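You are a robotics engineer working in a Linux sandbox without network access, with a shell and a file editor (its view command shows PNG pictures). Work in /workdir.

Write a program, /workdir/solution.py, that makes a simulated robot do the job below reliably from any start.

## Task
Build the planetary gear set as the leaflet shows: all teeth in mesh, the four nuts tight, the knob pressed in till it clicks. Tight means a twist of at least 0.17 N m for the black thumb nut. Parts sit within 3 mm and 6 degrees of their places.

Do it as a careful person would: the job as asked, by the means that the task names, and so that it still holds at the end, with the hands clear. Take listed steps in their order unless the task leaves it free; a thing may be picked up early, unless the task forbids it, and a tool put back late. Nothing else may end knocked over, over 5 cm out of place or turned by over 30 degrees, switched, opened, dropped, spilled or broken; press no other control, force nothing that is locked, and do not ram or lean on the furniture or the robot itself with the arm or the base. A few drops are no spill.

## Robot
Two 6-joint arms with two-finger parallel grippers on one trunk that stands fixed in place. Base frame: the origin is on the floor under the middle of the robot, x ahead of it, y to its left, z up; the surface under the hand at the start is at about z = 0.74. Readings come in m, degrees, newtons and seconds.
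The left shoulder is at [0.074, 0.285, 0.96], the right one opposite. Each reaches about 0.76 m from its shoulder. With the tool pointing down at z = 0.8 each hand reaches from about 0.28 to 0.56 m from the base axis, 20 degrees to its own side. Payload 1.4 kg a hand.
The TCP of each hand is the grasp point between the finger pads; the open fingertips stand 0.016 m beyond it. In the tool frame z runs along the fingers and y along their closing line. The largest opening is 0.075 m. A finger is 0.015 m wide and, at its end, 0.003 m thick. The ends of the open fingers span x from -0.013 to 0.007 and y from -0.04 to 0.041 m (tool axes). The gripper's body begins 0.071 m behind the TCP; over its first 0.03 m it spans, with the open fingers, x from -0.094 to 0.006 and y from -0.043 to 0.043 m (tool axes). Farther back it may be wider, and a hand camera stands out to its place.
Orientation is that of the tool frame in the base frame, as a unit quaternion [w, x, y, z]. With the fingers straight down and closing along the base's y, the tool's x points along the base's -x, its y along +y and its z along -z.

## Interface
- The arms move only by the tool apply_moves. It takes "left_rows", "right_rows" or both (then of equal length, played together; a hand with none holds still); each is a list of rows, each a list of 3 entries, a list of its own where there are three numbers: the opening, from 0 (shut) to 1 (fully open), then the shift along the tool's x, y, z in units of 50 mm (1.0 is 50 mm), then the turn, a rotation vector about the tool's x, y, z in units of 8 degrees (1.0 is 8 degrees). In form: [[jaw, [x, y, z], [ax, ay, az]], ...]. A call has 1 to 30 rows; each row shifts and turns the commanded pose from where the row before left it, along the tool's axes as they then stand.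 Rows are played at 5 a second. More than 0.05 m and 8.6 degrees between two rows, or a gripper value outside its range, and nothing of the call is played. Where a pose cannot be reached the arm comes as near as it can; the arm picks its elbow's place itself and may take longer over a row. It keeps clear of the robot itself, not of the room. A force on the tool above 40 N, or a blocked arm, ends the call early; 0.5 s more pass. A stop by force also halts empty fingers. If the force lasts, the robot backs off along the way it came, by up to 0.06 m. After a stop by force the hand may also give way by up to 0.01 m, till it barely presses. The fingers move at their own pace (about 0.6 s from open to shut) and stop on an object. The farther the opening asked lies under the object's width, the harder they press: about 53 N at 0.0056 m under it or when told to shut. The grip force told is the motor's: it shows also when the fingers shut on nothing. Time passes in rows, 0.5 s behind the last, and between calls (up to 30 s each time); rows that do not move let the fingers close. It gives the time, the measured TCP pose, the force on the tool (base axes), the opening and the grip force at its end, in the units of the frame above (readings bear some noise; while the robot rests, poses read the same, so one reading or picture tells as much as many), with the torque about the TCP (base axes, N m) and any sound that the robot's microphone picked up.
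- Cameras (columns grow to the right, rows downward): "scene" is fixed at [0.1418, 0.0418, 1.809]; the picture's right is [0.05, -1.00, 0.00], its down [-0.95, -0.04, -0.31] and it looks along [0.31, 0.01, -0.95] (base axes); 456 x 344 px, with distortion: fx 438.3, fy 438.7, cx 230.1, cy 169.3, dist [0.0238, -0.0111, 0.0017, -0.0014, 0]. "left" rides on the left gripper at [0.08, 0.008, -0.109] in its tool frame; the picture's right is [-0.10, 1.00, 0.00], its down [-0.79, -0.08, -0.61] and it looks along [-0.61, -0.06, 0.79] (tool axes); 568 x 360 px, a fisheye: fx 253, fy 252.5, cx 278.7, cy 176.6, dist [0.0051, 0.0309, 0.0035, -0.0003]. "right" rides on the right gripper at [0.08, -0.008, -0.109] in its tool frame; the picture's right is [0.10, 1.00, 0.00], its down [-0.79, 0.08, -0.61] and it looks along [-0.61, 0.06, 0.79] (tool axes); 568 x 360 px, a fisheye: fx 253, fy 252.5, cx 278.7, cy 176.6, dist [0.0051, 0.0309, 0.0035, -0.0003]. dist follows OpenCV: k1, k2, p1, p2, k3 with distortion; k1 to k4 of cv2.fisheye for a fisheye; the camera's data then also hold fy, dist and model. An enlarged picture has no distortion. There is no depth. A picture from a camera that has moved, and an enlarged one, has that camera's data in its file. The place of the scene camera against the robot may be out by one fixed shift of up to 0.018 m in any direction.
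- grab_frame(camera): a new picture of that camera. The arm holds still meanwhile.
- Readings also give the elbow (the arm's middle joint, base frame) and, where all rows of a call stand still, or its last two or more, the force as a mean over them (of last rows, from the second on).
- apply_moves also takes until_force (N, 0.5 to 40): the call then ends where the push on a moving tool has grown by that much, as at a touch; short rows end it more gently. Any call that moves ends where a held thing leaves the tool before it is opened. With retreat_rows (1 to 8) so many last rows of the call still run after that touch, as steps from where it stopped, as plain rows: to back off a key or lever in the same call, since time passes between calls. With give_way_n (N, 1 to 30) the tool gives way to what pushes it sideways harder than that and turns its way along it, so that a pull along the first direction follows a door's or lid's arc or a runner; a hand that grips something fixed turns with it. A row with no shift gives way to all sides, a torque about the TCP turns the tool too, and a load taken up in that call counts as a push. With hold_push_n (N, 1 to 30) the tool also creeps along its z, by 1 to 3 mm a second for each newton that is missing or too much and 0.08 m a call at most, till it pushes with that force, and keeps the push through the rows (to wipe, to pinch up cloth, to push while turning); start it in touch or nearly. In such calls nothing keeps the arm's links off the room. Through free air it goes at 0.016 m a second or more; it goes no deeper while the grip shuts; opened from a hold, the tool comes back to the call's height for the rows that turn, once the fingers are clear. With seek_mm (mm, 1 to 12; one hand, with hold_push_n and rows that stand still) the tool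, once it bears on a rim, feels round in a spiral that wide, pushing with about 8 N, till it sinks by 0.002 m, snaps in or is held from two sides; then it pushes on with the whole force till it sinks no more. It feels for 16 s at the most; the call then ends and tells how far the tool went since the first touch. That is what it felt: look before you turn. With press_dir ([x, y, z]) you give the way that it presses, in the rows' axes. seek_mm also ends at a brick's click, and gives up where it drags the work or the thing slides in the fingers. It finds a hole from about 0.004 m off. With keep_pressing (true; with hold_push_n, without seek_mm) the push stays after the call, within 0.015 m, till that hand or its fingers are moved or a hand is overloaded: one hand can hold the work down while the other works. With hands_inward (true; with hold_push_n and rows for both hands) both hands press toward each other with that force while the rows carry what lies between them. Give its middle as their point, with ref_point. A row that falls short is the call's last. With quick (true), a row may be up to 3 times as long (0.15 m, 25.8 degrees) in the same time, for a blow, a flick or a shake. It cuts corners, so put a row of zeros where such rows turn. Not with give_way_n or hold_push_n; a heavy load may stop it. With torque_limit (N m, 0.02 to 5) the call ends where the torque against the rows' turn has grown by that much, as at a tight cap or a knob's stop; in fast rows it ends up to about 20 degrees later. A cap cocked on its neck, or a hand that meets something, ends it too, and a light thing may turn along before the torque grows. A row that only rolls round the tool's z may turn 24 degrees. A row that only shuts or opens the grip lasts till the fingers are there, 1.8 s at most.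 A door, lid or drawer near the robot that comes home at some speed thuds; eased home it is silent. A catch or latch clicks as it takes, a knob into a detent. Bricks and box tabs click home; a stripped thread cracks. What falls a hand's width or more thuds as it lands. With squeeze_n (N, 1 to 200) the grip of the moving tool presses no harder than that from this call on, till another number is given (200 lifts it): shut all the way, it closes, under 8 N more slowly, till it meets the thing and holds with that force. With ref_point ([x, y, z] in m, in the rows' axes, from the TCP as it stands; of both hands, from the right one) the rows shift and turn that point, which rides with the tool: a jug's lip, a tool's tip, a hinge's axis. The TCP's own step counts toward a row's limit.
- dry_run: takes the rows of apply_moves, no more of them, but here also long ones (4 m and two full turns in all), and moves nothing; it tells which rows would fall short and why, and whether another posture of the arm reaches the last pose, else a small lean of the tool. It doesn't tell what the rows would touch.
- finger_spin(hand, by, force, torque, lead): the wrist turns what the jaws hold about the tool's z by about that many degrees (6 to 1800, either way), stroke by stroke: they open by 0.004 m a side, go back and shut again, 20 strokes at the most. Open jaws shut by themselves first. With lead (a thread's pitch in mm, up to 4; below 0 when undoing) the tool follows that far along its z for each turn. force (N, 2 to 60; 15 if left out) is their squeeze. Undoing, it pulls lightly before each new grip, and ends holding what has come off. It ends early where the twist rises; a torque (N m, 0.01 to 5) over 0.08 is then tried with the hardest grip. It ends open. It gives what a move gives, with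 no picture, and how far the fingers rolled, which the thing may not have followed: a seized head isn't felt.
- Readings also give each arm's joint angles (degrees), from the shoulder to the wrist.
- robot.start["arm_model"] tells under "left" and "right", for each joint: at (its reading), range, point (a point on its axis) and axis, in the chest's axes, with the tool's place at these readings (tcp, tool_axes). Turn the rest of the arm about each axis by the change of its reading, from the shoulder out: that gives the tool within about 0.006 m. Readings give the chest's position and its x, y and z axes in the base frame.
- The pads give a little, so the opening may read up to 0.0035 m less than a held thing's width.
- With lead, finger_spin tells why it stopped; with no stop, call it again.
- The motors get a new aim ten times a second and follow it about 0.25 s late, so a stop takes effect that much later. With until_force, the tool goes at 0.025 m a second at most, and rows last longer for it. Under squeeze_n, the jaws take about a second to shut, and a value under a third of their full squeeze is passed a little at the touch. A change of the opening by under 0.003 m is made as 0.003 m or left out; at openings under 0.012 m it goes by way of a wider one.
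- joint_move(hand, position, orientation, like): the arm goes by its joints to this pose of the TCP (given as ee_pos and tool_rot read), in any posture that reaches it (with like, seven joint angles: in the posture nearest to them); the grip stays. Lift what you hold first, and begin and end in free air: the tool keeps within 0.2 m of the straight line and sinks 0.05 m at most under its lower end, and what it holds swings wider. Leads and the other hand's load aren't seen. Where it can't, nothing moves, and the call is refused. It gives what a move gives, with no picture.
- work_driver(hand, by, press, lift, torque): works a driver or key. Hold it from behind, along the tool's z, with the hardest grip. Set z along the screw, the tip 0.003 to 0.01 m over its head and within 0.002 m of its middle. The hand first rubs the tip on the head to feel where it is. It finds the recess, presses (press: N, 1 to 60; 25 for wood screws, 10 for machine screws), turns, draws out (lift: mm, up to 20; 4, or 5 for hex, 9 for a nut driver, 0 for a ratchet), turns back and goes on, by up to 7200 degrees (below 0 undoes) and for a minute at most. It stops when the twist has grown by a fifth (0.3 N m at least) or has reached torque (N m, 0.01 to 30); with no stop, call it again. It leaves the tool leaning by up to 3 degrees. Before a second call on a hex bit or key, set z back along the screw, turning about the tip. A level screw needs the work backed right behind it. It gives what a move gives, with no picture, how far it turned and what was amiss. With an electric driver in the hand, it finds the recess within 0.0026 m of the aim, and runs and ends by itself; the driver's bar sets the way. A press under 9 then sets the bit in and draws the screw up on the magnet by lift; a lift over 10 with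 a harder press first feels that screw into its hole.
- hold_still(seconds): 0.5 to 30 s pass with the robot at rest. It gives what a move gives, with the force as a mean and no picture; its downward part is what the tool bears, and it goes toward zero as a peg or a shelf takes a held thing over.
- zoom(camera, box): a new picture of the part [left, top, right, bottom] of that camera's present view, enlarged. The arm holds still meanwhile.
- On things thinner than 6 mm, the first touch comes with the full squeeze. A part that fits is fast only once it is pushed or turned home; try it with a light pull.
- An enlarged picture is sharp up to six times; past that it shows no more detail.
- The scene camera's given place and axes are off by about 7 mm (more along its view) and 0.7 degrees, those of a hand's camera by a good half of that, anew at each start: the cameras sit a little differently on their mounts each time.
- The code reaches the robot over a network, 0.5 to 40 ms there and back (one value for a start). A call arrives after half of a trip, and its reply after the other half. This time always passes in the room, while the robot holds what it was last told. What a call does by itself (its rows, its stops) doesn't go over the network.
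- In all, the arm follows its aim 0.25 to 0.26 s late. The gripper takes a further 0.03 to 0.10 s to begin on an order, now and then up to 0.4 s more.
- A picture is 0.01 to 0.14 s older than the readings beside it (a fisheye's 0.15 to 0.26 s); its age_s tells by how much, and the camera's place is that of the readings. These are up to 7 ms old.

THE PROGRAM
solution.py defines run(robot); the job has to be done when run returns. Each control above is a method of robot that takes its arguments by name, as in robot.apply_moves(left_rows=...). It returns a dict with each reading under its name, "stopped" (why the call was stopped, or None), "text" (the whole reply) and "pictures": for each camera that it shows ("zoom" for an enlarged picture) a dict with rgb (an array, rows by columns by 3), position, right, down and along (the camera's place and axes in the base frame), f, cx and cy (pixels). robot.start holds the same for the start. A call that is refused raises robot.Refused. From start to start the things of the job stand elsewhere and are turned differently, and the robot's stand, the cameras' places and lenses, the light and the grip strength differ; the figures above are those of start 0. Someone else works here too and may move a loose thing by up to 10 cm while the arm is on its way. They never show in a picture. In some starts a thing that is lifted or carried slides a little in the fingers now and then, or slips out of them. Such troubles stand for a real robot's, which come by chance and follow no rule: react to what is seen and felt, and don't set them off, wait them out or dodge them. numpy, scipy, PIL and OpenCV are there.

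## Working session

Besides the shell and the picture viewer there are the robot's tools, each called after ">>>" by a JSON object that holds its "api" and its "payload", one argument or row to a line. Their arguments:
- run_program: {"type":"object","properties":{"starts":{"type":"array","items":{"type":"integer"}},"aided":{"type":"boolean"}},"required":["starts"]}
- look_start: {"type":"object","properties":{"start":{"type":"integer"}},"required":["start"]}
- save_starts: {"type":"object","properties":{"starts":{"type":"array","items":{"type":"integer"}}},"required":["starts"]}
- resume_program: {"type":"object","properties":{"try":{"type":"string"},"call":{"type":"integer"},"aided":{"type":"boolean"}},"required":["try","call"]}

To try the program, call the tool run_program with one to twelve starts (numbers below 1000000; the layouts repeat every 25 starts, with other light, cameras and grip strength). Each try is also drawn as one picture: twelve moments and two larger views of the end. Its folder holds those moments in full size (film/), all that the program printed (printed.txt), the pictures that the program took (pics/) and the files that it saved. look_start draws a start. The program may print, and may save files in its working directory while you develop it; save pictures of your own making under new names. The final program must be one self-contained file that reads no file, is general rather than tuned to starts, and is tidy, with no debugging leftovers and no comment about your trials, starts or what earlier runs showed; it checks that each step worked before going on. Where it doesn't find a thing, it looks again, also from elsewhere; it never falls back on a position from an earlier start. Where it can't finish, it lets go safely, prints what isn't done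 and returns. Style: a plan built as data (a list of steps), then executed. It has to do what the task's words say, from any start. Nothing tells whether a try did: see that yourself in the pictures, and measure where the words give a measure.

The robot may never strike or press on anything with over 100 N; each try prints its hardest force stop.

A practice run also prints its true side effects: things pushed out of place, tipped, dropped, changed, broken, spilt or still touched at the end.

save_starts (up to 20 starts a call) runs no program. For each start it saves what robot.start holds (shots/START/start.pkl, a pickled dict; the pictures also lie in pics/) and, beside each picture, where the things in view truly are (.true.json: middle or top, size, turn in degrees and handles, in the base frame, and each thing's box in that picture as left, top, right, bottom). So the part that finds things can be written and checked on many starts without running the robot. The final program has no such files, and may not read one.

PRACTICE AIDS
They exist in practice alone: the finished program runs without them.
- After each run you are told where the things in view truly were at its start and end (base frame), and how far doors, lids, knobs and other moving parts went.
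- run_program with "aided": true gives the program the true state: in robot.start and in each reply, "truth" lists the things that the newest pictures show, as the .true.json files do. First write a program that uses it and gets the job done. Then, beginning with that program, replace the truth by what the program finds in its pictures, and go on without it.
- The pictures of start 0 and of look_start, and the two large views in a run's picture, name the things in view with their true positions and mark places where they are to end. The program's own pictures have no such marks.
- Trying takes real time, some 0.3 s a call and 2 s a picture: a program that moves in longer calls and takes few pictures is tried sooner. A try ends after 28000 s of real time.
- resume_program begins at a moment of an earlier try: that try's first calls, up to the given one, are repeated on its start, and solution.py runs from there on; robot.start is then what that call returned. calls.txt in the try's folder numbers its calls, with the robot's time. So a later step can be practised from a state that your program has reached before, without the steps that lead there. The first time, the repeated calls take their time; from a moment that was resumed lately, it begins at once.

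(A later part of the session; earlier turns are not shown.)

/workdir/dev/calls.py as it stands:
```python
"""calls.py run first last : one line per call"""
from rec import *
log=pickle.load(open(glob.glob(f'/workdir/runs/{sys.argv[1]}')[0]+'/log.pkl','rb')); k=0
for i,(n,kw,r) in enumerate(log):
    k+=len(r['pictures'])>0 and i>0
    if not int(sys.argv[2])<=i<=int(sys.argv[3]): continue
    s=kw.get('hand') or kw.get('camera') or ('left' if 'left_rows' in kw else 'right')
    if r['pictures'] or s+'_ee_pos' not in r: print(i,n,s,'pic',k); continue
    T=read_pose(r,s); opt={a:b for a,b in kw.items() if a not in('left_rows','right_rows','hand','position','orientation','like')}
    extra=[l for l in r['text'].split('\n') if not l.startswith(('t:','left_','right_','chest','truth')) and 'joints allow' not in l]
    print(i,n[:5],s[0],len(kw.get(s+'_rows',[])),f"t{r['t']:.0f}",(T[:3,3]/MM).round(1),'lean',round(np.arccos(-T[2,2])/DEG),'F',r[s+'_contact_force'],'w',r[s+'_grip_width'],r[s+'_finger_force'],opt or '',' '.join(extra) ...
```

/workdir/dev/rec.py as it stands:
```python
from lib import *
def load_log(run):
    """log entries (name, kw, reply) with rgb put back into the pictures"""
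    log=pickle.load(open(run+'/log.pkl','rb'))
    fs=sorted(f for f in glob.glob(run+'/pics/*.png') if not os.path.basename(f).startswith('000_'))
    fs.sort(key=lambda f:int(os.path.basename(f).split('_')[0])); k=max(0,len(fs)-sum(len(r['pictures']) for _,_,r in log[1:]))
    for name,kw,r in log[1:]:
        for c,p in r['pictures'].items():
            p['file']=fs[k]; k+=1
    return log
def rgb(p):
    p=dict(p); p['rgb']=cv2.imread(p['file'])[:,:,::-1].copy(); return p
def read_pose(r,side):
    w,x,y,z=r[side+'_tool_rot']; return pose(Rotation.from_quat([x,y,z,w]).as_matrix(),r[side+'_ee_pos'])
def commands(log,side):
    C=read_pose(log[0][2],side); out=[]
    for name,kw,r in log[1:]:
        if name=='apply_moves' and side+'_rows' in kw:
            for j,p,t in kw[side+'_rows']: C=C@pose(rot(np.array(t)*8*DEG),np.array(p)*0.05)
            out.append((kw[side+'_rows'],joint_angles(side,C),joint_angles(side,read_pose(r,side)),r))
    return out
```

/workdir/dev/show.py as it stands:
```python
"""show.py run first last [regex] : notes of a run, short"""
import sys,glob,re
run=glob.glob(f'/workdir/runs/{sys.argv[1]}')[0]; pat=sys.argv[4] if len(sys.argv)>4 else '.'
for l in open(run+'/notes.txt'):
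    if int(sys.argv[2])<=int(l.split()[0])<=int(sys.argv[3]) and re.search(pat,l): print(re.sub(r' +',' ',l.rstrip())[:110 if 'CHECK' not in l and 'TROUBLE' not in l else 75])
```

```bash
cd /workdir && sed -n 330,500p src/70_builder.py
```

```text
        return fit.score > 0.4

    def spare_points(self, thing):
        """Bare spots of the table for a part, each with a cost that varies after setbacks."""
        relief, radius, dice = self.bench.relief(thing), thing.shape.size / 2, np.random.default_rng(self.setbacks)
        points = [np.array([x - max(radius - 0.025, 0), y * side, TABLE]) for (x, y), side in product(SPARE_SPOTS, (1, -1))]
        return [(2 * norm(point - thing.middle) + dice.uniform(0, min(self.setbacks, 3)), point)
                for point in points if relief.room(point[None], round(radius + 0.025, 2)) > -MM]

    def spare_places(self, thing):
        """How a part can be set down on the bare table for a better grip: so that it comes to stand, or on its side."""
        def targets(slants):
            for (cost, point), turn, slant in product(points, np.arange(0, 360, 20), slants):
                frame = pose(rz(turn * DEG) @ ry(slant * DEG))
                frame = resting(shape, shifted(frame, point - carry(frame, shape.middle)), TABLE + 2.5 * MM)
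                yield cost + (slant - slants[0]) / 12 + (2 * righting_cost(self.arms, shape, frame, relief) if slant > 60 else 0), frame

        shape, relief, points = thing.shape, self.bench.relief(thing), self.spare_points(thing)
        return [Purpose(name, cost, list(targets(slants)), wrist_up=True)
                for name, cost, slants in (("stand", 4, STANDING.get(shape, (0,))), ("lay", 10, LYING.get(shape, (90,)))) if slants]

    def last_resort(self, arm):
        """Setting the held part down from straight above, however it sits in the fingers."""
        height = max(carry(arm.held.frame, arm.held.shape.points)[:, 2].max(), 16 * MM) + 3 * MM
        return Purpose("leave", 30, [(cost, aimed(point + UP * height, turn * DEG) @ arm.held.frame)
                                     for (cost, point), turn in product(self.spare_points(self.taken), range(-90, 91, 30))])

    def put_down(self, arm, purposes):
        """Sets the held part on the table."""
        for lift in (0.03, 0.012):
            self.check_grip(arm)
            options = [(purpose.cost, *best_placing(arm, inverse(arm.held.frame), arm.width, purpose, self.bench.relief()))
                       for purpose in [*purposes, self.last_resort(arm)]]
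            *_, target, opening = min(options, key=lambda option: option[0] + option[1])
            self.go(arm, None if target is None else shifted(target, UP * lift) @ inverse(arm.held.frame))
            self.sight_held(arm)
        arm.glide(shifted(target, -UP * 4.5 * MM) @ inverse(arm.held.frame), pace=0.002, rest=1)
        frame = resting(arm.held.shape, arm.tool @ arm.held.frame, TABLE)
        note("  put", arm.held.shape.name, frame[:3, 3] / MM, "tilt", tilt(frame) / DEG, "lean", 180 - tilt(arm.tool) / DEG, arm.force)  #dev
        self.bench.loose.append(Thing(arm.held.shape, frame, 9, True, self.taken.failures - 1))
        self.let_go(arm, opening, 0.03)

    def best_grasp(self, thing, step):
        """How to take a part: for a step if it can be held that way, else to set it down again. None if there is no way."""
        usual, relief = HOLDS[thing.shape], self.bench.relief(thing)
        holds = [usual, replace(usual, attitudes=ASKEW), *MAKESHIFTS.get(thing.shape, ())]
        if thing.shape is BUSHING:
            ways = thing.frame, overturned(BUSHING, thing.frame)
            thing.frame = min(ways, key=lambda frame: (tilt(frame) > 120 * DEG, righting_cost(self.arms, BUSHING, frame, relief)))
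            if tilt(thing.frame) > 60 * DEG:
                beside_a_mat = thing.middle[0] > 0.36 and thing.failures % 2 == 0
                holds.insert(0 if beside_a_mat else 1, BY_ITS_ENDS)
        seats = [self.fitting(step, thing.frame)] if step else []
        spares = [] if step and self.is_threaded(step, thing.frame) else self.spare_places(thing)
        grasps = (choose_grasp(self.arms, thing, hold, seats * (hold.centres == usual.centres) + spares, self.bench, thing) for hold in holds)
        return next(filter(None, grasps), None)

    def pick_up(self, thing, step=None):
        """Takes a part. Returns the grasp, or None if there is none."""
        grasp = self.best_grasp(thing, step)
        thing.failures += 1
        if grasp:
            arm, self.taken = grasp.arm, thing
            thing.tried += ((arm, thing.frame @ grasp.grip),)
            note(" grasp", thing.shape.name, arm.side, grasp.purpose.name, "lean", 180 - tilt(thing.frame @ grasp.grip) / DEG, "in part", 180 - tilt(grasp.grip) / DEG, "roll", np.arcsin(grasp.grip[2, 1]) / DEG, "open", grasp.opening / MM)  #dev
            self.take_hold(thing, grasp, self.still_there)
            self.bench.loose.remove(thing)
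            if not (step and self.is_threaded(step, thing.frame)):
                arm.glide(shifted(arm.goal, UP * 0.025), pace=0.008)
            self.check_grip(arm)
        return grasp

    def make_room(self, thing):
        """Sets aside a neighbour of a part that cannot be got at."""
        near = [other for other in self.bench.loose if other is not thing and norm(other.middle - thing.middle) < 0.11]
        for other in sorted(near, key=lambda other: norm(other.middle - thing.middle + [0.03, 0, 0])):
            if other in self.bench.loose and self.examine(other) and (grasp := self.pick_up(other)):
                return self.put_down(grasp.arm, [grasp.purpose])
        raise Trouble(f"the {thing.shape.name} cannot be got at")

    def fetch(self, step):
        """Takes a part for this step, setting it down for a new grip where need be. Returns the arm that has it."""
        for _ in range(7):
            thing = self.find(step.shape)
            grasp = self.pick_up(thing, step)
            if grasp and grasp.purpose.name == "fit":
                return grasp.arm
            if grasp:
                self.put_down(grasp.arm, [grasp.purpose])
            elif thing.failures > 1:
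                self.make_room(thing)
        raise Trouble(f"there is no good grip on the {step.shape.name}")

    # ---- fitting parts

    def meshing_turn(self, step):
        """The turn on the base at which a gear's teeth fall into the gaps of those that are there."""
        built = [(other.shape, frame) for other, frame in self.bench.built.items()]
        if step.shape is PLANET:
            ring, way = self.bench.built[PLAN[0]], heading(step.spot)
            return way + 3 * wrap(spin(ring) - way, RING.period) + ring[:3, 3] @ flat(way + np.pi / 2) / (18 * MM)
        turns = np.array([2 * heading(frame[:3, 3]) - spin(frame) for shape, frame in built if shape is PLANET]) + SUN.period / 2
        return np.angle(np.exp(12j * turns).sum()) / 12

    def places(self, step):
        """The frames on the base in which a step's part may rest."""
        if step.shape in (PLANET, SUN):
            turns = self.meshing_turn(step) + np.arange(12) * step.shape.period
        else:
            turns = np.arange(45, 405, 90 if step.shape is BRIDGE else 15) * DEG
        return [pose(rz(turn), step.spot + UP * step.rest * MM) for turn in turns]

    def is_threaded(self, step, frame):
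        """Whether a part is well past its first gate."""
        local = inverse(self.bench.base) @ frame
        return norm((local[:3, 3] - step.spot)[:2]) < 5 * MM and local[2, 3] < (step.gates[0] - 4) * MM and tilt(local) < 12 * DEG

    def fitting(self, step, frame):
        """The seats for a part that is now in this pose; once it is threaded on, only the nearest."""
        seats = [(0, self.bench.base @ place) for place in self.places(step)]
        if self.is_threaded(step, frame):
            seat = min((seat for _, seat in seats), key=lambda seat: norm(difference(seat, frame)[3:]))
            return Purpose("fit", 0, [(0, shifted(seat, (frame - seat)[:3, 3] * [1, 1, 0]))], 0.02, 15, False)
        return Purpose("fit", 0, seats, (step.gates[0] - step.rest + 8) * MM, MOST_LEAN.get(step.shape, 15), step.shape is not BRIDGE)

    def line_up(self, arm, step):
        """Brings the held part just above its first gate, by sight. Returns its pose at rest, and the opening to let go with."""
        purpose = self.fitting(step, arm.tool @ arm.held.frame)
        if self.is_threaded(step, arm.tool @ arm.held.frame):
            return purpose.targets[0][1], arm.width + 11 * MM
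        _, seat, opening = best_placing(arm, shifted(inverse(arm.held.frame), UP * 2 * MM), arm.held.hold.width * MM, purpose, self.bench.relief())
        if seat is None:
            raise Trouble(f"the {step.shape.name} sits badly in the fingers")
        place, above = inverse(self.bench.base) @ seat, pose(position=UP * (purpose.lift - 4 * MM))
        self.go(arm, shifted(seat @ above, UP * 4 * MM) @ inverse(arm.held.frame))
        if not self.sight_held(arm):
            raise Trouble(f"the {step.shape.name} is not seen in the fingers")
        if 180 - tilt(arm.held.frame) / DEG > purpose.most_lean + 12:
            raise Trouble(f"the {step.shape.name} has turned in the fingers")
        for attempt in range(5):
            self.check_grip(arm)
            if not self.sight_base(arm) and step.shape is not KNOB:
                raise Trouble("the base is not where it was")
            seat = self.bench.base @ place
            if step.shape not in (PLANET, SUN, BRIDGE):
                seat = seat @ pose(rz(spin(inverse(seat) @ arm.tool @ arm.held.frame)))
            miss = difference(seat @ above, arm.tool @ arm.held.frame)
            note(" miss", gap6(miss), true_miss(arm, step))  #dev
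            if norm(miss[:2]) < (1.3 + 0.3 * attempt) * MM and norm(miss[3:]) < (1.2 + 0.3 * attempt) * DEG:
                return seat, opening
            arm.settle(seat @ above @ inverse(arm.held.frame), arm.held.frame[:3, 3], 1 * MM)
        raise Trouble(f"the {step.shape.name} could not be lined up")

    def height(self, arm):
        """How many mm the held part is above the underside of the base."""
        return (arm.tool @ arm.held.frame - self.bench.base)[2, 3] / MM

    def hand_for(self, arm, seat, level, turn=0):
        """The tool's pose with the held part straight above its seat, at a height in mm and turned by some degrees."""
        return shifted(seat @ pose(rz(turn * DEG)), UP * (self.bench.base[2, 3] + level * MM - seat[2, 3])) @ inverse(arm.held.frame)

    def sink(self, arm, seat, level, wiggles, force=3):
        """Lets the held part down to a height, with a few newtons, small turns and nudges where it sticks. True if it got there."""
        ways, stuck = [(0, NUDGES[0]), *zip(wiggles, NUDGES[1:])], False
        aim = seat
        while ways and (before := self.height(arm)) > level:
            (turn, nudge), (stride, push) = ways[0], (3, force) if stuck else (20, 0)
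            arm.glide(self.hand_for(arm, shifted(aim, [*nudge, 0]), max(level - 3.5, before - stride), turn), pace=0.003 if turn else 0.0013, push=-UP * push, rest=1)
            self.check_grip(arm)
            note("  sink", level, "turn", turn, "at", self.height(arm), gap6(difference(arm.tool @ arm.held.frame, seat))[[0, 1, 3, 4, 5]], arm.force)  #dev
            if not turn:
```

```bash
cd /workdir && cat src/40_arm.py src/60_moves.py
```

```text
# ---------------------------------------------------------------- the arms

SHOULDERS = {"left": np.array([0.06, 0.3, 0.96]), "right": np.array([0.06, -0.3, 0.96])}
JOINT_LOW = np.array([-120, -70, 26, -82, -80, -110]) * DEG
JOINT_HIGH = np.array([120, 110, 150, 82, 80, 110]) * DEG
STIFFNESS = np.array([80.0, 80, 80, 10, 10, 10])
FRICTION = np.array([0.15, 0.7, 0.38, 0.25, 0.27, 0.3]) * DEG
BACKLASH = np.array([0.11, 0, 0, 0, 0.09, 0.1]) * DEG
DEAD_BAND = FRICTION + BACKLASH
RUN_UP_WAYS = np.array([1, 0, 0, 0, 1, 1])
MOST_SAG, MOST_INWARD = 1.5 * DEG, 71 * DEG
TRUNK_FRONT = 0.15
FULL_OPENING = 75 * MM
POINTING_DOWN = np.diag([-1.0, 1.0, -1.0])


def links(side, angles):
    """The tool's pose, and a point and the axis of each joint."""
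    first = pose(rz(angles[0]), SHOULDERS[side])
    second = first @ pose(ry(angles[1]), [0.02, 0, 0])
    third = second @ pose(ry(angles[2] - np.pi / 2), [0, 0, 0.264])
    fourth = third @ pose(ry(angles[3]), [0.245, 0, 0.06])
    fifth = fourth @ pose(rz(-angles[4]), [0.074, 0, 0])
    tool = fifth @ pose(rx(angles[5])) @ pose(ry(np.pi / 2), [0.1663, 0, -0.044])
    points = np.array([frame[:3, 3] for frame in (first, second, third, fourth, fifth, fifth)])
    return tool, points, np.array([UP, second[:3, 1], third[:3, 1], fourth[:3, 1], -fifth[:3, 2], fifth[:3, 0]])


def joint_angles(side, tool):
    """The angles that give a tool pose; where it is too far, those of the stretched arm."""
    wrist = carry(tool, [-0.044, 0, -0.1663]) - SHOULDERS[side]
    turn = heading(wrist)
    axes = rz(-turn) @ tool[:3, :3]
    sway, pitch = -np.arcsin(np.clip(axes[1, 2], -1, 1)), np.arctan2(-axes[2, 2], axes[0, 2])
    out, up = np.hypot(*wrist[:2]) - 0.02 - 0.074 * np.cos(pitch), wrist[2] + 0.074 * np.sin(pitch)
    span, way = np.clip(np.hypot(out, up), 0.05, 0.5137), np.arctan2(out, up)
    lift = way - np.arccos((0.264 ** 2 + span ** 2 - 0.245 ** 2 - 0.06 ** 2) / (0.528 * span))
    forearm = np.arctan2(0.264 * np.cos(lift) - span * np.cos(way), span * np.sin(way) - 0.264 * np.sin(lift)) + np.arctan2(0.06, 0.245)
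    roll = (ry(pitch) @ rz(-sway)).T @ axes @ ry(-np.pi / 2)
    return np.array([turn, lift, forearm - lift + np.pi / 2, pitch - forearm, sway, np.arctan2(roll[2, 1], roll[1, 1])])


def joint_rates(side, angles, point):
    """How a point that rides with the tool shifts and turns with each joint."""
    _, points, axes = links(side, angles)
    return np.hstack([np.cross(axes, point - points), axes]).T


def aimed(position, facing=0.0, lean=0.0):
    """A tool pose that points down, with the camera behind it as seen along facing, and leans that way."""
    return pose(rz(facing) @ ry(-lean) @ POINTING_DOWN, position)


def camera_pose(picture):
    left, _, right = np.linalg.svd(np.array([picture["right"], picture["down"], picture["along"]]).T)
    return pose(left @ right, picture["position"])


class Arm:
    """One arm, driven in true poses: it allows for its joints' offsets and for their friction."""

    def __init__(self, robot, side):
        self.robot, self.side, self.sign = robot, side, 1 if side == "left" else -1
        self.offsets, self.sag, self.trim, self.trend, self.lag, self.slack = np.zeros((6, 6))
        self.held, self.gains, self.in_step, self.rows, self.heard = None, np.ones(3), True, 0, ""
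        self.take(robot.start)
        self.opening = self.width
        self.command = self.aim = self.angles
        self.lens = robot.grab_frame(camera=side)["pictures"][side]
        self.given_mount = inverse(links(side, self.angles)[0]) @ camera_pose(self.lens)
        self.mount = self.finger_mount = self.given_mount

    def take(self, reply):
        """Notes a reply's readings; the rounded pose and joint angles together are finer than either."""
        w, x, y, z = reply[f"{self.side}_tool_rot"]
        read = pose(Rotation.from_quat([x, y, z, w]).as_matrix(), reply[f"{self.side}_ee_pos"])
        angles = (np.array(reply[f"{self.side}_joint angles"])[[0, 1, 3, 4, 5, 6]] - [0, 0, 0, 0, 90, 0]) * DEG
        angles *= [-self.sign, 1, 1, 1, -self.sign, -self.sign]
        tool = links(self.side, angles)[0]
        weights = np.repeat([1 / (0.06 * MM), 1 / (0.06 * DEG)], 3) * 0.03 * DEG
        rates = weights[:, None] * joint_rates(self.side, angles, tool[:3, 3])
        self.motors = angles + np.linalg.solve(rates.T @ rates + np.eye(6), rates.T @ (weights * difference(read, tool)))
        self.width, self.reply = reply[f"{self.side}_grip_width"], reply
        self.force, self.twist = np.array(reply[f"{self.side}_contact_force"]), reply[f"{self.side}_torque"][2]
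        self.heard += " ".join(line for line in reply.get("text", "").lower().splitlines() if line.startswith("heard"))
        return reply

    @property
    def angles(self):
        return self.motors - self.slack

    def tool_at(self, angles):
        return links(self.side, angles + self.offsets)[0]

    @property
    def tool(self):
        return self.tool_at(self.angles)

    @property
    def goal(self):
        return self.tool_at(self.aim)

    def solve(self, tool):
        """The joint readings for a pose, or for the nearest one that is within reach."""
        return np.clip(joint_angles(self.side, tool) - self.offsets, JOINT_LOW, JOINT_HIGH)

    def strain(self, tool):
        """How awkward a pose is for the arm; infinite where it is out of reach."""
        angles = self.solve(tool)
        leeway = min(np.minimum(angles - JOINT_LOW, JOINT_HIGH - angles).min() / (14 * DEG),
                     (carry(tool, BODY_CORNERS)[:, 0].min() - TRUNK_FRONT) / 0.03)
        if leeway <= 0 or -self.sign * angles[0] > MOST_INWARD:
            return np.inf
        elbow = np.interp(angles[2] / DEG, (34, 39, 138, 144), (5, 0, 0, 5))
        return max(0, 1 - leeway) ** 2 + elbow + 0.5 * angles[4] ** 2 + 0.2 * angles[5] ** 2

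    def play(self, commands, rest=0, **options):
        """Sends commanded joint angles as rows."""
        jaw = float(np.clip(self.opening / FULL_OPENING, 0, 1))
        rows, here, way = [], links(self.side, self.command)[0], np.zeros(6)
        slack, motors = self.slack, self.motors
        for command in commands:
            lag, way = self.lag + command - self.command, way + np.abs(command - self.command)
            self.lag = np.clip(lag, -FRICTION, FRICTION)
            self.slack = np.clip(self.slack + lag - self.lag, -BACKLASH, BACKLASH)
            there = links(self.side, command)[0]
            step = inverse(here) @ there
            turn = rotvec(step[:3, :3])
            count = int(max(norm(step[:3, 3]) / 0.048, norm(turn) / (8.3 * DEG)) / (3 if options.get("quick") else 1)) + 1
            rows += [[jaw, (rot(turn * k / count).T @ step[:3, 3] / count / 0.05).tolist(), (turn / count / (8 * DEG)).tolist()]
                     for k in range(count)]
            here, self.command = there, command
        rows += [[jaw, [0, 0, 0], [0, 0, 0]]] * rest
        self.rows += len(rows)
        for first in range(0, len(rows), 30):
            reply = self.take(self.robot.apply_moves(**{f"{self.side}_rows": rows[first:first + 30]}, **options))
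            if reply["stopped"] or "out of reach" in reply["text"]:
                self.rebase()
                return False
        self.slack = np.where(way < 1.2 * DEG, np.clip(slack + self.motors - motors, -BACKLASH, BACKLASH), self.slack)
        return True

    def rebase(self):
        """After a stop, goes on from where the arm is."""
        self.aim, self.command, self.in_step = self.angles, self.angles + self.sag, False
        self.trend, self.trim = np.zeros((2, 6))

    def get_in_step(self):
        """In free air, tells the robot the commanded pose outright, since the rows add up with small errors."""
        self.aim = np.clip(self.aim, JOINT_LOW, JOINT_HIGH)
        command = self.aim + self.sag + DEAD_BAND * self.trend
        tool = links(self.side, command)[0]
        with suppress(self.robot.Refused):
            self.take(self.robot.joint_move(hand=self.side, position=tool[:3, 3].tolist(), like=list(self.reply[f"{self.side}_joint angles"]),
                                            orientation=np.roll(Rotation.from_matrix(tool[:3, :3]).as_quat(), 1).tolist()))
            self.command, self.trim, self.in_step, self.rows = command, np.zeros(6), True, 0

    def learn_sag(self):
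        """At rest in free air, what the joints lag beyond their friction is put down to sag."""
        lag = self.command - self.angles - self.sag - self.trim
        beyond = lag - np.clip(lag, -1.2 * DEAD_BAND, 1.2 * DEAD_BAND)
        self.sag = np.clip(self.sag + 0.3 * beyond + 0.2 * (np.abs(self.trend) > 0.99) * (lag - DEAD_BAND * self.trend), -MOST_SAG, MOST_SAG)

    def relax(self):
        """Takes the command back to where the arm is, so that it presses on nothing."""
        self.aim, self.trend = self.angles, np.zeros(6)
        return self.play([self.lead(self.aim)])

    def lead(self, angles, push=(0, 0, 0)):
        """The command that brings the joints to these angles against their friction, with a push at the fingertips."""
        self.trend = np.clip(self.trend + (angles - self.aim) / (0.15 * DEG), -1, 1)
        self.aim = angles
        load = np.array(push) @ joint_rates(self.side, angles + self.offsets, carry(self.goal, UP * 0.02))[:3]
        return angles + self.sag + self.trim + DEAD_BAND * self.trend + load / STIFFNESS

    def line(self, target, pace, push=(0, 0, 0)):
        start = self.goal
        turn = norm(rotvec(start[:3, :3].T @ target[:3, :3]))
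        count = int(max(norm(target[:3, 3] - start[:3, 3]), turn * 0.27) / pace) + 1
        return [self.lead(self.solve(blend(start, target, (k + 1) / count)), push) for k in range(count)]

    def glide(self, *targets, pace=0.03, push=(0, 0, 0), rest=0, **options):
        """Moves in straight lines, by pace metres a row."""
        return self.play([command for target in targets for command in self.line(target, pace, push)], rest, **options)

    def settle(self, target, point, tolerance, tries=3):
        """Brings a point of the tool to where the target pose has it, and returns by how much it is off.

        The arm comes slowly from a little above, so that each joint is dragged the same way and lags alike every time."""
        end = self.solve(target)
        run = end - self.solve(shifted(target, UP * 7 * MM))
        run = np.where(RUN_UP_WAYS == 0, np.sign(run), RUN_UP_WAYS) * np.maximum(np.abs(run), 0.6 * DEG)
        for attempt in range(tries + 1):
            miss = norm(difference(target, self.tool, point) * [1, 1, 0.5, 0.04, 0.04, 0.03])
            note("   settle", gap6(difference(target, self.tool, point)))  #dev
            if miss < tolerance * (1 + 0.2 * attempt) or attempt == tries:
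                self.trim, self.aim = np.clip(self.trim + self.aim - end, -MOST_SAG, MOST_SAG), end
                return miss
            if attempt:
                self.trim = np.clip(self.trim + 0.55 * (end - self.angles), -MOST_SAG, MOST_SAG)
            back = np.linspace(self.aim, end - run, int(norm(self.goal[:3, 3] - self.tool_at(end - run)[:3, 3]) / (3 * MM)) + 3)
            if not self.play([self.lead(angles) for angles in (*back[1:], *(end - run * np.linspace(1, 0, 16)[:, None] ** 1.3))], rest=1):
                return np.inf

    def set_opening(self, opening, rest=1, **options):
        self.opening = opening
        return self.play([], rest, **options)

    def view(self, picture):
        angles = joint_angles(self.side, camera_pose(picture) @ inverse(self.given_mount)) - self.slack
        return View(picture, self.tool_at(angles) @ self.mount, self.gains, angles)

    def glance(self):
        return self.view(self.robot.grab_frame(camera=self.side)["pictures"][self.side])

    def zoom(self, points, margin=1.2):
        """An enlarged picture of the place where these points are, or None if that is out of view."""
        view, bounds = View(self.lens, self.tool @ self.mount), np.array(self.lens["rgb"].shape[1::-1])
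        pixels = view.project(points)
        if not view.covers(pixels).any():
            return None
        low, high = np.clip([pixels.min(0), pixels.max(0)], 0, bounds)
        half = np.clip((high - low).max() * margin / 2, 40, bounds.min() / 2)
        middle = np.clip((low + high) / 2, half, bounds - half)
        box = np.r_[middle - half, middle + half].round().astype(int).tolist()
        return self.view(self.robot.zoom(camera=self.side, box=box)["pictures"]["zoom"])

    def has_lost(self):
        """Whether the fingers have closed farther than the held part allows."""
        return self.width < (self.held.hold.width - 4.5) * MM

    def fingers(self):
        return finger_shape(round(self.width, 4)), self.tool

    def in_view(self):
        """What the hand itself puts before its camera."""
        return [self.fingers()] + ([(self.held.shape, self.tool @ self.held.frame)] if self.held else [])

    def find_fingers(self, view):
        """Corrects the camera's place on the hand from a picture of the open fingers."""
        tool = view.frame @ inverse(self.mount)
        fits = [fit_shape([view], finger_shape(round(self.width, 4)), shifted(tool, view.frame[:3, 2] * depth), (), (9, 6, 4, 2, 1, 0.6),
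                          10 * MM, 0.4 * DEG) for depth in (-14 * MM, 0, 14 * MM)]
        best = max(fits, key=Fit.merit)
        if best.score > 0.5:
            self.mount = self.finger_mount = inverse(best.frame) @ view.frame
        return best.score > 0.5


def calibrate(arms, sightings):
    """Finds the joints' offsets and the cameras' mounts that make all sightings of the level base agree.

    A sighting is (arm, joint angles, the base in the camera's frame, the number of the place where it stood).
    """
    spread = np.r_[np.array([1, 1, 1.2, 1.5, 2.5, 4]) * DEG, [0.5 * MM] * 3, [0.4 * DEG] * 3]
    noise = np.array([0.5 * MM, 0.6 * MM, 0.6 * MM, 0.15 * DEG, 0.15 * DEG, 0.2 * DEG])
    places = {place: arm.tool_at(angles) @ arm.mount @ seen for arm, angles, seen, place in sightings}

    def misses(values):
        for arm, own in zip(arms, values[:12 * len(arms)].reshape(-1, 12) * spread):
            arm.offsets, arm.mount = own[:6], shifted(turned(arm.finger_mount, rot(own[9:]), UP * 16 * MM), own[6:9])
        level = {place: pose(rz(spin(frame) + turn * DEG), np.r_[frame[:2, 3] + np.array([x, y]) * MM, TABLE])
                 for (place, frame), (x, y, turn) in zip(places.items(), values[12 * len(arms):].reshape(-1, 3))}
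        gaps = [difference(arm.tool_at(angles) @ arm.mount @ seen, level[place]) for arm, angles, seen, place in sightings]
        gaps = np.array(gaps)
        gaps[:, 5] = wrap(gaps[:, 5], BASE.period)
        return np.r_[(gaps / noise).ravel(), values[:12 * len(arms)]]

    start = np.r_[np.ravel([np.r_[arm.offsets / spread[:6], np.zeros(6)] for arm in arms]), np.zeros(3 * len(places))]
    rough = least_squares(misses, start, loss="soft_l1", f_scale=3, max_nfev=8).x
    return misses(least_squares(misses, rough, loss="cauchy", f_scale=2, max_nfev=12).x)[:6 * len(sightings)].reshape(-1, 6) * noise


# ---------------------------------------------------------------- getting about

CRUISE = TABLE + 0.05


def travel(arm, target, relief, rest=2):
    """Takes the hand and what it holds to a pose, as low as is clear. True if nothing stopped it."""
    cloud = hand_skin(arm.width, arm.opening)[::3]
    if arm.held:
        cloud = np.vstack([cloud, carry(arm.held.frame, arm.held.shape.points)])

    def raised(frame, lift):
        return arm.tool_at(arm.solve(shifted(frame, UP * lift)))

    def lift_for(frame, least=TABLE):
        lift = max(least - carry(frame, cloud)[:, 2].min(), 0)
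        while lift < 0.15 and (room := relief.room(carry(raised(frame, lift), cloud), 14 * MM)) < 14 * MM:
            lift += min(16 * MM - room, 0.03)
        return lift

    if not arm.in_step or arm.rows > 40:
        if not arm.in_step or relief.room(carry(arm.goal, cloud), 5 * MM) < 8 * MM:
            arm.glide(raised(arm.goal, lift_for(arm.goal) + 5 * MM), pace=0.012)
        arm.get_in_step()
    start, first, last = arm.goal, arm.aim, arm.solve(target)
    target = arm.tool_at(last)
    count = int(max(norm(target[:3, 3] - start[:3, 3]) / 0.025, np.abs(last - first).max() / (7 * DEG))) + 1
    frames = [pose(arm.tool_at(first + (last - first) * share)[:3, :3], blend(start, target, share)[:3, 3])
              for share in np.linspace(0, 1, count + 1)]
    least = CRUISE if norm((target - start)[:2, 3]) > 0.06 else TABLE
    lifts = maximum_filter1d([lift_for(frame, least) for frame in frames], 5, mode="nearest")
    way = [raised(frame, lift) for frame, lift in zip(frames, lifts)]
    commands = arm.line(way[0], 0.02) + arm.line(way[0], 0.02) if lifts[0] > 0 else []
    commands += [command for frame in way[1:] for command in arm.line(frame, 0.04)]
    if lifts[-1] > 0:
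        commands += arm.line(way[-1], 0.02) + arm.line(target, 0.015)
    if rest:
        commands[-1:] = np.linspace(([arm.command] + commands)[-2], commands[-1], 6)[[3, 4, 5]]
    if not arm.play(commands, rest):
        return False
    if rest:
        arm.learn_sag()
    return True


def viewpoint(arm, point, spot, bench, aside=0.0, lean=0.0):
    """A clear pose from which the camera sees a point at about that spot of the tool's frame, or None."""
    cloud, relief, options = hand_skin(FULL_OPENING)[::3], bench.relief(), []
    radial = heading(point - SHOULDERS[arm.side])
    for back, turn, tip in product((0, 0.025, 0.05, 0.09), np.array([0, -20, 20, -45, 45, -70, 70]) * DEG, np.arange(-20, 50, 10) * DEG):
        cost = back / 0.03 + abs(turn) / (35 * DEG) + abs(tip - lean) / (30 * DEG)
        if options and cost > min(options)[0]:
            continue
        tool = aimed(point, radial + aside + turn, tip) @ pose(position=-np.array(spot) - UP * back)
        cost += arm.strain(tool)
        if cost < np.inf and relief.room(carry(tool, cloud), 10 * MM) > 10 * MM and bench.furniture.shows(carry(tool, arm.mount[:3, 3]), point):
            options.append((cost, len(options), tool))
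    return min(options)[2] if options else None
```

```bash
cd /workdir && ls runs | tail -15; cat tmp/t7.py; python dev/show.py 036_start66 905 956 | cut -c1-190 | head -70
```

```text
034_start48
034_start49
035_start48
036_start51
036_start53
036_start55
036_start58
036_start60
036_start66
036_start67
036_start69
036_start70
036_start71
036_start73
036_start74
import pickle,sys,numpy as np
log=pickle.load(open(f'/workdir/runs/{sys.argv[1]}/log.pkl','rb')); side=sys.argv[2]
for i in map(int,sys.argv[3:]):
    r=log[i][2]
    if side+'_ee_pos' in r: print(i,r[side+'_joint angles'],r[side+'_ee_pos'],r['stopped'])
905 settle [0.4 -0.7 1.5 0.0 -0.1 0.2]
906 base 0.55 [0.7 0.9 0.1 0.2 0.0 0.1]
906 miss [1.0 0.1 1.4 0.1 -0.1 -0.0]
907 sink 45.50 turn 0 at 41.70 [-0.4 -0.4 -0.0 0.2 -0.0] [-0.3 -0.5 -0.2]
908 sink 35.50 turn 0 at 39.22 [-0.2 -0.5 -0.1 0.1 -0.0] [-2.6 2.1 10.9]
909 sink 35.50 turn 0 at 39.95 [-0.6 -0.7 -0.3 0.2 -0.1] [-0.2 0.5 2.7]
910 sink 35.50 turn -5 at 39.53 [0.0 0.3 -0.1 0.5 -4.8] [-1.6 1.1 5.2]
911 sink 35.50 turn 5 at 39.98 [-0.8 -1.1 -0.5 0.8 4.7] [0.0 0.9 6.2]
912 sink 35.50 turn -5 at 39.22 [0.0 0.2 -0.2 0.2 -4.7] [-1.4 1.0 5.2]
913 sink 35.50 turn 5 at 39.93 [-0.5 -0.7 -0.9 0.5 4.3] [-1.2 0.3 4.1]
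914 settle [-2.2 1.2 -2.2 0.2 0.2 -0.1]
915 settle [-0.8 -0.9 1.8 -0.3 -0.0 0.2]
916 settle [0.4 0.1 1.0 0.1 -0.1 0.1]
917 sink 35.50 turn 0 at 39.56 [1.7 -2.0 -0.6 -0.3 -0.2] [-1.8 2.8 7.3]
918 sink 35.50 turn 0 at 39.98 [1.8 -1.5 -0.6 -0.3 -0.1] [-0.3 -1.4 0.5]
919 sink 35.50 turn -5 at 39.56 [1.6 -0.5 -0.4 -0.6 -5.0] [-0.7 -0.3 3.2]
920 sink 35.50 turn 5 at 39.76 [1.2 -1.6 -1.0 -0.3 4.8] [-0.4 0.0 3.4]
921 sink 35.50 turn -5 at 39.38 [1.9 -0.6 -0.2 -0.8 -5.0] [-1.1 1.2 5.3]
922 sink 35.50 turn 5 at 39.65 [1.8 -1.5 -1.3 -0.7 4.7] [-0.1 1.0 5.0]
923 settle [-1.4 1.1 -3.6 0.7 0.5 -0.0]
924 settle [-5.3 3.9 -6.5 0.7 0.9 0.2]
925 settle [-4.6 3.3 -6.3 0.8 0.7 -0.2]
926 sink 35.50 turn 0 at 47.64 [15.8 -18.8 -3.9 -2.9 -0.4] [-0.4 -0.4 7.4]
927 sink 35.50 turn 0 at 43.31 [4.2 -7.1 -1.8 -0.7 -0.7] [1.1 -1.8 -1.1]
928 sink 35.50 turn 0 at 38.71 [3.9 -6.5 -1.8 -0.7 -0.7] [0.7 -1.9 0.7]
929 sink 35.50 turn 0 at 35.56 [3.9 -6.6 -1.7 -0.7 -0.7] [0.5 -1.6 3.8]
930 sink 35.50 turn 0 at 35.12 [4.2 -6.7 -1.8 -0.7 -0.7] [-0.6 -0.8 6.6]
931 sink 35 turn 0 at 35.13 [5.3 -7.6 -1.7 -0.6 -0.7] [-1.7 0.3 2.7]
932 sink 35 turn 0 at 35.41 [4.8 -7.2 -2.0 -0.9 -0.7] [0.1 -2.1 3.2]
933 sink 35 turn -5 at 34.83 [4.1 -7.6 -1.9 -0.8 -5.1] [-0.9 -1.0 5.0]
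934 sink 32.50 turn 0 at 34.55 [5.5 -8.9 -2.0 -0.5 -0.4] [0.4 0.1 4.9]
935 sink 32.50 turn 0 at 35.18 [6.3 -7.4 -2.3 -1.3 0.1] [0.9 -1.7 2.7]
936 sink 32.50 turn -5 at 34.50 [4.7 -8.1 -1.8 -0.9 -5.3] [-0.5 -1.2 4.3]
937 sink 32.50 turn 5 at 34.97 [7.1 -7.5 -2.3 -1.0 4.5] [-0.1 -1.7 2.7]
942 base 0.49 [-0.6 -0.6 0.3 -0.0 -0.2 -0.2]
943 placed 0.25 [1.5 1.0 15.2 -1.2 -2.7 1.3]
946 base 0.64 [0.3 -0.0 -0.4 0.1 0.0 -0.0]
947 placed 0.08 [0.0 -0.4 -4.6 -0.8 -0.2 3.7]
949 base 0.58 [1.1 0.7 -0.8 -0.0 0.1 0.1]
950 placed 0.12 [0.4 0.1 6.5 0.6 -0.6 2.5]
952 base 0.60 [-0.8 -1.3 -0.1 0.1 -0.0 0.1]
953 placed 0.14 [0.4 -0.3 -3.5 -1.0 -0.6 -4.1]
953 TROUBLE the knob is not in its place ri(0,0,z14) su(0,0,z14) br(1,0,z40
955 base 0.56 [0.3 1.0 -0.5 0.1 -0.1 -0.1]
```

```bash
cd /workdir && python dev/show.py 036_start69 583 606 | cut -c1-190 | head -50; cat src/65_grasps.py
```

```text
583 held tight 0.37 free 0.40 [-0.5 0.1 0.2 -0.5 -2.6 -0.2]
583 held 0.72 [1.6 0.0 -1.4 0.9 -16.2 -12.1]
584 base 0.61 [0.8 0.2 1.0 -0.3 -0.0 0.0]
584 miss [1.3 -0.2 -2.6 -13.3 9.4 -0.1] TRUE [3.2 0.4] foot 61 tilt 16
584 settle [1.3 -0.2 -2.6 -13.3 9.4 -0.1]
586 settle [-21.5 -27.2 29.8 -9.6 7.2 -0.1]
587 settle [-20.2 -26.9 30.1 -9.7 6.9 0.2]
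588 settle [-20.9 -26.5 28.7 -9.7 7.3 0.1]
589 base 0.58 [-1.3 0.3 2.0 -0.5 0.2 0.3]
589 miss [-22.2 -25.9 29.5 -9.8 7.4 -0.0] TRUE [-20.8 -25.6] foot 30 tilt 12
589 settle [-22.2 -25.9 29.5 -9.8 7.4 -0.0]
590 settle [-19.5 -27.2 27.8 -9.8 7.4 -0.3]
591 settle [-20.6 -28.6 30.9 -10.4 7.0 0.1]
592 settle [-21.2 -27.5 31.0 -10.1 7.5 0.2]
593 base 0.59 [0.3 0.7 2.0 -0.4 0.1 0.0]
593 miss [-20.9 -26.9 31.1 -10.0 7.5 -0.0] TRUE [-20.8 -27.6] foot 29 tilt 11
593 settle [-20.9 -26.9 31.1 -10.0 7.5 -0.0]
594 settle [-20.5 -26.3 31.4 -10.2 7.2 0.0]
595 settle [-18.9 -26.6 31.6 -9.6 7.1 0.3]
596 settle [-20.4 -29.4 26.0 -10.1 7.4 0.0]
597 base 0.60 [-0.9 -1.5 1.7 -0.5 0.2 0.0]
597 miss [-21.2 -30.9 25.6 -10.1 7.4 -0.0] TRUE [-19.8 -29.6] foot 34 tilt 11
597 settle [-21.2 -30.9 25.6 -10.1 7.4 -0.0]
598 settle [-21.1 -30.0 26.6 -10.0 7.2 -0.2]
599 settle [-23.3 -31.5 24.3 -10.9 7.8 0.1]
600 settle [-21.5 -29.8 30.9 -10.5 7.4 0.1]
601 base 0.60 [1.0 1.7 2.1 -0.4 0.1 -0.0]
601 miss [-20.6 -28.1 31.5 -10.4 7.3 -0.0] TRUE [-19.8 -28.6] foot 29 tilt 11
601 settle [-20.6 -28.1 31.5 -10.4 7.3 -0.0]
602 settle [-21.7 -29.7 26.9 -10.5 7.9 -0.1]
603 settle [-19.2 -28.7 28.4 -10.5 7.2 -0.1]
604 settle [-19.8 -27.6 31.9 -10.0 7.3 -0.2]
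604 TROUBLE the nut could not be lined up ri(0,0,z14) su(0,0,z14) br(0,-1,z
# ---------------------------------------------------------------- choosing a grip

@dataclass(frozen=True)
class Hold:
    """Where the pads take a part: points between them and the width in mm, and in degrees the turn between such grips
    and the tool's attitudes in the part, as (lean, roll)."""
    centres: tuple
    width: float
    every: float = 15
    attitudes: tuple = tuple((lean, 0) for lean in np.arange(-90, 91, 7.5))


HOLDS = {STUD: Hold(((0, 0, 30),), 8), RING: Hold(((0, 58.7, 13), (0, -58.7, 13)), 14.5),
         BRIDGE: Hold(((36, 0, 7), (-36, 0, 7)), 22, 90), PLANET: Hold(((0, 0, 20.5),), 22), SUN: Hold(((0, 0, 20.5),), 22),
         BUSHING: Hold(((0, 0, 19), (0, 0, 14)), 12.3), NUT: Hold(((0, 0, 10.5),), 23.5), KNOB: Hold(((0, 0, 49),), 33.5)}
BY_ITS_ENDS = Hold(((0, 0, 13),), 26, 10, ((0, 90), (0, -90)))
ASKEW = tuple(product(np.arange(-142.5, 143, 7.5), (0, -7, 7, -14, 14)))
BY_ITS_TEETH = Hold(((0, 0, 6),), 40.5, 15, tuple(product(np.arange(-180, 180, 7.5), (0,))))
BY_ITS_SHAFT = Hold(((0, 0, 28), (0, 0, 18)), 13.8, 15, tuple(product(np.arange(-150, 151, 7.5), (0, -12, 12, -24, 24))))
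BY_ITS_BOSS_SIDE = Hold(((0, 0, 7),), 23.5, 15, ASKEW)
MAKESHIFTS = {PLANET: [BY_ITS_TEETH], SUN: [BY_ITS_TEETH], KNOB: [BY_ITS_SHAFT], NUT: [BY_ITS_BOSS_SIDE]}
ELBOW_ROOM = ((0.0, 8 * MM, 4 * MM), (0.5, 6 * MM, 2 * MM), (1.5, 3.5 * MM, 1 * MM))


@dataclass(eq=False)
class Purpose:
    """Why a part is taken: the poses it may be put in, each with a cost, and whether they cover all its turns alike.
    With wrist_up, the part is turned about its axis in them so that the wrist is on its upper side."""
    name: str
    cost: float
    targets: list
    lift: float = 0.03
    most_lean: float = 180
    any_turn: bool = True
    wrist_up: bool = False


@dataclass
class Grasp:
    """The tool in a part's frame, with the point between the pads, and how wide to open for it."""
    arm: Arm
    hold: Hold
    grip: np.ndarray
    centre: np.ndarray
    opening: float
    purpose: Purpose


def free_opening(relief, tool, width, floor=TABLE):
    """A cost, and the widest opening with which the hand is clear in this pose."""
    for cost, gap, margin in ELBOW_ROOM:
        opening = min(width + 2 * gap, FULL_OPENING)
        cloud = carry(tool, hand_skin(opening))
        if relief.room(cloud, margin) > 0.8 * MM and cloud[:, 2].min() > floor + 0.8 * MM:
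            return cost, opening
    return np.inf, width


def pose_cost(arm, tool, lift):
    """How awkward it is to come down into a pose from that much higher."""
    if tool[2, 2] > -np.cos(63 * DEG) or (strain := arm.strain(tool)) == np.inf:
        return np.inf
    return (strain + arm.strain(shifted(tool, UP * lift))) / 2


def best_placing(arm, grip, width, purpose, relief):
    """The cheapest of the target poses of a held part, as (cost, target, opening to let go with)."""
    best, roll = (np.inf, None, width), pose(rz(-heading(grip[:3, 2]) * purpose.wrist_up))
    costs = [extra + pose_cost(arm, target @ roll @ grip, purpose.lift) for extra, target in purpose.targets]
    for index in np.argsort(costs):
        if costs[index] >= best[0]:
            break
        target = purpose.targets[index][1] @ roll
        cost, opening = free_opening(relief, target @ grip, width)
        if costs[index] + cost < best[0] and relief.room(carry(target @ grip, hand_skin(width)), 1 * MM) > 0.5 * MM:
            best = costs[index] + cost, target, opening
    return best


def choose_grasp(arms, thing, hold, purposes, bench, without):
    """The cheapest way to take a part for one of the purposes, or None. The more often that has failed, the more it varies."""
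    crowded, cleared = bench.relief(), bench.relief(without)
    width, floor, options = hold.width * MM, max(thing.bottom, TABLE), []
    frame = resting(thing.shape, thing.frame, floor)
    level = heading(frame[2, :2]) if hold.every < 90 and tilt(frame) > 2 * DEG else 0.0
    whims = np.random.default_rng(abs(thing.failures)).uniform(0, np.clip(thing.failures, 0, 3), 360)
    for arm, centre, turn, (lean, roll) in product(arms, hold.centres, np.arange(0, 360, hold.every), hold.attitudes):
        grip = pose(rz(level + turn * DEG)) @ pose(rx(roll * DEG) @ ry(-lean * DEG) @ POINTING_DOWN, np.array(centre) * MM)
        if (cost := pose_cost(arm, frame @ grip, 0.035)) < np.inf:
            cost += 3 * sum(other is arm and np.sum((frame @ grip * tool)[:3, :3]) > 1 + 2 * np.cos(25 * DEG) for other, tool in thing.tried)
            options.append((cost + whims[turn] + abs(lean) / 25 + abs(roll) / 10 + 3 * abs((frame @ grip)[2, 1]), arm, centre, lean, grip))
    placings, best, least = {}, None, np.inf
    for first_cost, arm, centre, lean, centred in sorted(options, key=lambda option: option[0]):
        for depth in (6.5, 5, 3.5, 2):
            grip = centred @ pose(position=[1 * MM, 0, (depth - 16) * MM])
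            tool, cost = frame @ grip, first_cost + 0.25 * (6.5 - depth)
            if cost + min((purpose.cost for purpose in purposes if abs(lean) <= purpose.most_lean), default=np.inf) >= least:
                break
            tightness, opening = free_opening(crowded, tool, width, floor)
            cost += tightness + 1.5 * (not bench.furniture.shows(carry(shifted(tool, UP * 0.03), arm.mount[:3, 3]), thing.middle))
            if cost >= least or cleared.room(carry(tool, hand_skin(width, (width + opening) / 2)), 1 * MM) < 0.5 * MM:
                continue
            for purpose in purposes:
                if cost + purpose.cost < least and abs(lean) <= purpose.most_lean:
                    key = purpose, arm, centre, lean, depth, purpose.any_turn or grip.tobytes()
                    if key not in placings:
                        placings[key] = purpose.cost + best_placing(arm, grip, width, purpose, cleared)[0]
                    if cost + placings[key] < least:
                        best, least = Grasp(arm, hold, grip, centred[:3, 3], opening, purpose), cost + placings[key]
    return best


def righting_cost(arms, shape, frame, relief):
    """How awkward it is to take a lying part from the side of its top, so that it can be stood up."""
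    hold, way, least = HOLDS[shape], heading(-frame[:3, 2]), 5
    for arm, (turn, lean) in product(arms, ((0, 45 * DEG), (np.pi, -45 * DEG))):
        tool = aimed(carry(frame, np.array(hold.centres[0]) * MM), way + turn, lean) @ pose(position=-UP * 16 * MM)
        if (cost := pose_cost(arm, tool, 0.03)) < least:
            least = min(least, cost + free_opening(relief, tool, hold.width * MM, 0)[0])
    return least
```

```bash
cd /workdir && python tmp/t7.py 036_start66 right 906 913 916 922 923 924 925 926 927 930; python tmp/t7.py 036_start66 left 906 922 926;  python dev/calls.py 036_start66 921 927 | cut -c1-260; echo; python tmp/t7.py 036_start69 right 582 586 590; python tmp/t7.py 036_start69 left 582 586 590; python dev/show.py 036_start69 560 583 | cut -c1-190 | tail -20;  python dev/show.py 036_start69 604 640 | cut -c1-190 | head -30
```

```text
913 [-23.4, 1.0, 0.0, 107.8, 74.4, 88.6, -25.0] [0.2588, -0.4016, 0.9637] None
916 [-23.5, 1.1, 0.0, 107.7, 74.4, 88.6, -25.0] [0.2588, -0.4016, 0.9637] None
922 [-23.5, 1.1, 0.0, 107.7, 74.4, 88.6, -25.0] [0.2588, -0.4017, 0.9637] None
923 [-23.5, 1.1, 0.0, 107.7, 74.4, 88.6, -25.0] [0.2588, -0.4017, 0.9637] None
924 [-23.5, 1.1, 0.0, 107.7, 74.4, 88.6, -25.0] [0.2588, -0.4017, 0.9637] None
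925 [-23.5, 1.1, 0.0, 107.7, 74.5, 88.6, -25.0] [0.2588, -0.4017, 0.9637] None
926 [-23.5, 1.1, 0.0, 107.7, 74.5, 88.6, -25.0] [0.2588, -0.4017, 0.9637] None
927 [-23.5, 1.1, 0.0, 107.7, 74.5, 88.6, -25.0] [0.2588, -0.4017, 0.9637] None
930 [-23.5, 1.1, 0.0, 107.7, 74.5, 88.5, -25.0] [0.2588, -0.4017, 0.9637] None
922 [42.9, 5.4, 0.0, 135.6, 7.8, 81.6, -7.2] [0.2908, 0.0599, 0.8427] None
926 [41.8, 6.9, 0.0, 133.2, 6.0, 78.0, -12.4] [0.3054, 0.0463, 0.8504] None
921 apply l 17 t1978 [292.8  61.5 842.6] lean 31 F [-1.1, 1.2, 5.3] w 0.0321 56.8  
922 apply l 17 t1982 [290.8  59.9 842.7] lean 32 F [-0.1, 1.0, 5.0] w 0.0321 56.8  
923 apply l 2 t1983 [293.8  61.  849.9] lean 32 F [-1.8, -0.2, -0.6] w 0.0321 56.9  
924 apply l 21 t1987 [297.1  58.1 852.7] lean 32 F [-1.5, 1.0, 4.9] w 0.0321 56.4  
925 apply l 21 t1992 [296.6  58.8 852.6] lean 32 F [-1.8, 1.0, 6.6] w 0.0321 57.0  
926 apply l 10 t1995 [305.4  46.3 850.4] lean 36 F [-0.4, -0.4, 7.4] w 0.0321 56.9  
927 apply l 11 t1997 [296.7  56.4 846.4] lean 33 F [1.1, -1.8, -1.1] w 0.0321 56.3  

582 [52.5, 52.7, 0.0, 63.3, 63.9, 86.1, 2.1] [0.3137, 0.0511, 0.8267] None
586 [52.3, 77.1, 0.0, 24.1, 82.9, 86.7, 2.2] [0.3375, 0.0772, 0.7942] None
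590 [52.6, 75.6, 0.0, 26.5, 82.0, 86.6, 2.4] [0.3343, 0.0779, 0.797] None
582 [-21.6, 0.6, 0.0, 108.1, 70.1, 88.8, -20.3] [0.2769, 0.3986, 0.9609] None
586 [-21.6, 0.6, 0.0, 108.1, 70.1, 88.8, -20.3] [0.2769, 0.3986, 0.9609] None
590 [-21.6, 0.6, 0.0, 108.0, 70.1, 88.7, -20.3] [0.2769, 0.3986, 0.9609] None
562 settle [-0.8 -2.2 -0.5 -0.3 -0.1 0.3]
563 turned on 61.10 [3.1 0.4 3.9 0.5 -1.3 -44.9] [0.6 0.9 2.0] 0.01
564 pulled 70.39 [0.4 -1.2 -1.2]
565 settle [-1.9 -3.6 -1.5 -0.5 0.2 0.3]
566 settle [-1.2 -1.2 0.1 -0.2 0.1 0.3]
567 settle [0.2 -0.6 0.8 -0.1 0.1 -0.2]
568 turned on 58.60 [1.0 0.8 1.4 0.3 -0.9 -44.6] [0.9 1.5 2.0] 0.01
569 pulled 68.07 [-0.1 0.4 -0.8]
570 settle [0.5 -3.0 -2.6 -0.3 0.3 -0.1]
571 settle [1.0 -0.4 1.6 0.2 -0.1 0.0]
572 settle [-2.0 -1.8 -1.5 -0.5 0.2 -0.1]
573 turned on 60.72 [3.1 -1.0 3.5 0.3 -1.3 -44.8] [1.7 1.3 1.8] 0.06
574 pulled 71.46 [-0.5 -0.4 -0.5]
575 settle [-1.0 -2.2 -3.8 -0.4 0.1 -0.1]
576 settle [-1.5 -0.8 -0.2 -0.2 0.0 0.1]
577 settle [-1.0 -1.4 0.1 -0.1 0.3 -0.1]
578 turned on 60.03 [0.9 -1.2 2.8 -0.1 -0.8 -44.7] [0.6 1.8 2.5] -0.01
579 pulled 70.97 [0.2 -0.3 0.0]
583 held tight 0.37 free 0.40 [-0.5 0.1 0.2 -0.5 -2.6 -0.2]
583 held 0.72 [1.6 0.0 -1.4 0.9 -16.2 -12.1]
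604 settle [-19.8 -27.6 31.9 -10.0 7.3 -0.2]
604 TROUBLE the nut could not be lined up ri(0,0,z14) su(0,0,z14) br(0,-1,z
608 held tight 0.82 free 0.86 [0.2 0.0 0.0 -0.1 1.2 -0.1]
608 held 0.82 [-0.5 0.0 -1.0 0.1 0.5 0.0]
610 held tight 0.87 free 0.86 [0.1 0.0 -0.0 -0.0 0.4 -0.1]
610 held 0.87 [0.1 0.0 -0.1 0.0 0.3 -0.0]
611 put nut [319.4 -381.9 740.0] tilt 0.27 lean 14.25 [0.1 0.2 3.4]
618 base 0.62 [0.8 -0.4 -0.1 -0.2 0.1 -0.6]
620 base 0.57 [0.4 0.5 -0.5 0.0 0.1 0.1]
621 placed 0.12 [0.2 -0.1 9.7 -0.9 0.4 0.1]
624 base 0.54 [1.9 0.3 -0.7 -0.2 0.0 0.2]
625 placed 0.16 [-0.3 0.1 2.2 0.9 2.8 -15.8]
627 base 0.42 [-1.9 -1.8 -0.7 -0.1 -0.2 -0.0]
628 placed 0.12 [0.2 -0.2 2.4 -0.7 -0.2 -5.2]
628 STEP 11 nut
631 seen nut 0.95 tilt 0.00 [319.8 -382.9 747.7] moved [0.4 -1.1 0.1]
631 grasp nut right fit lean 0.00 in part 0.00 roll 0.00 open 39.50
633 seen nut 0.93 tilt 0.00 [320.3 -382.2 747.5] moved [0.6 0.7 -0.2]
634 settle [0.7 -1.2 0.5 -0.3 -0.2 -0.5]
635 grip [0.7 -1.3 0.8 -0.3 -0.1 -0.3] width 22.10
639 held tight 0.92 free 0.93 [0.4 -0.3 -0.3 1.2 1.2 0.5]
639 held 0.92 [0.2 -0.2 0.3 0.2 0.3 -0.3]
640 base 0.63 [-0.3 0.3 1.0 -0.3 0.1 0.0]
640 miss [0.3 0.2 -1.3 0.0 0.3 -0.0] TRUE [1.2 -0.6] foot 63 tilt 1
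```

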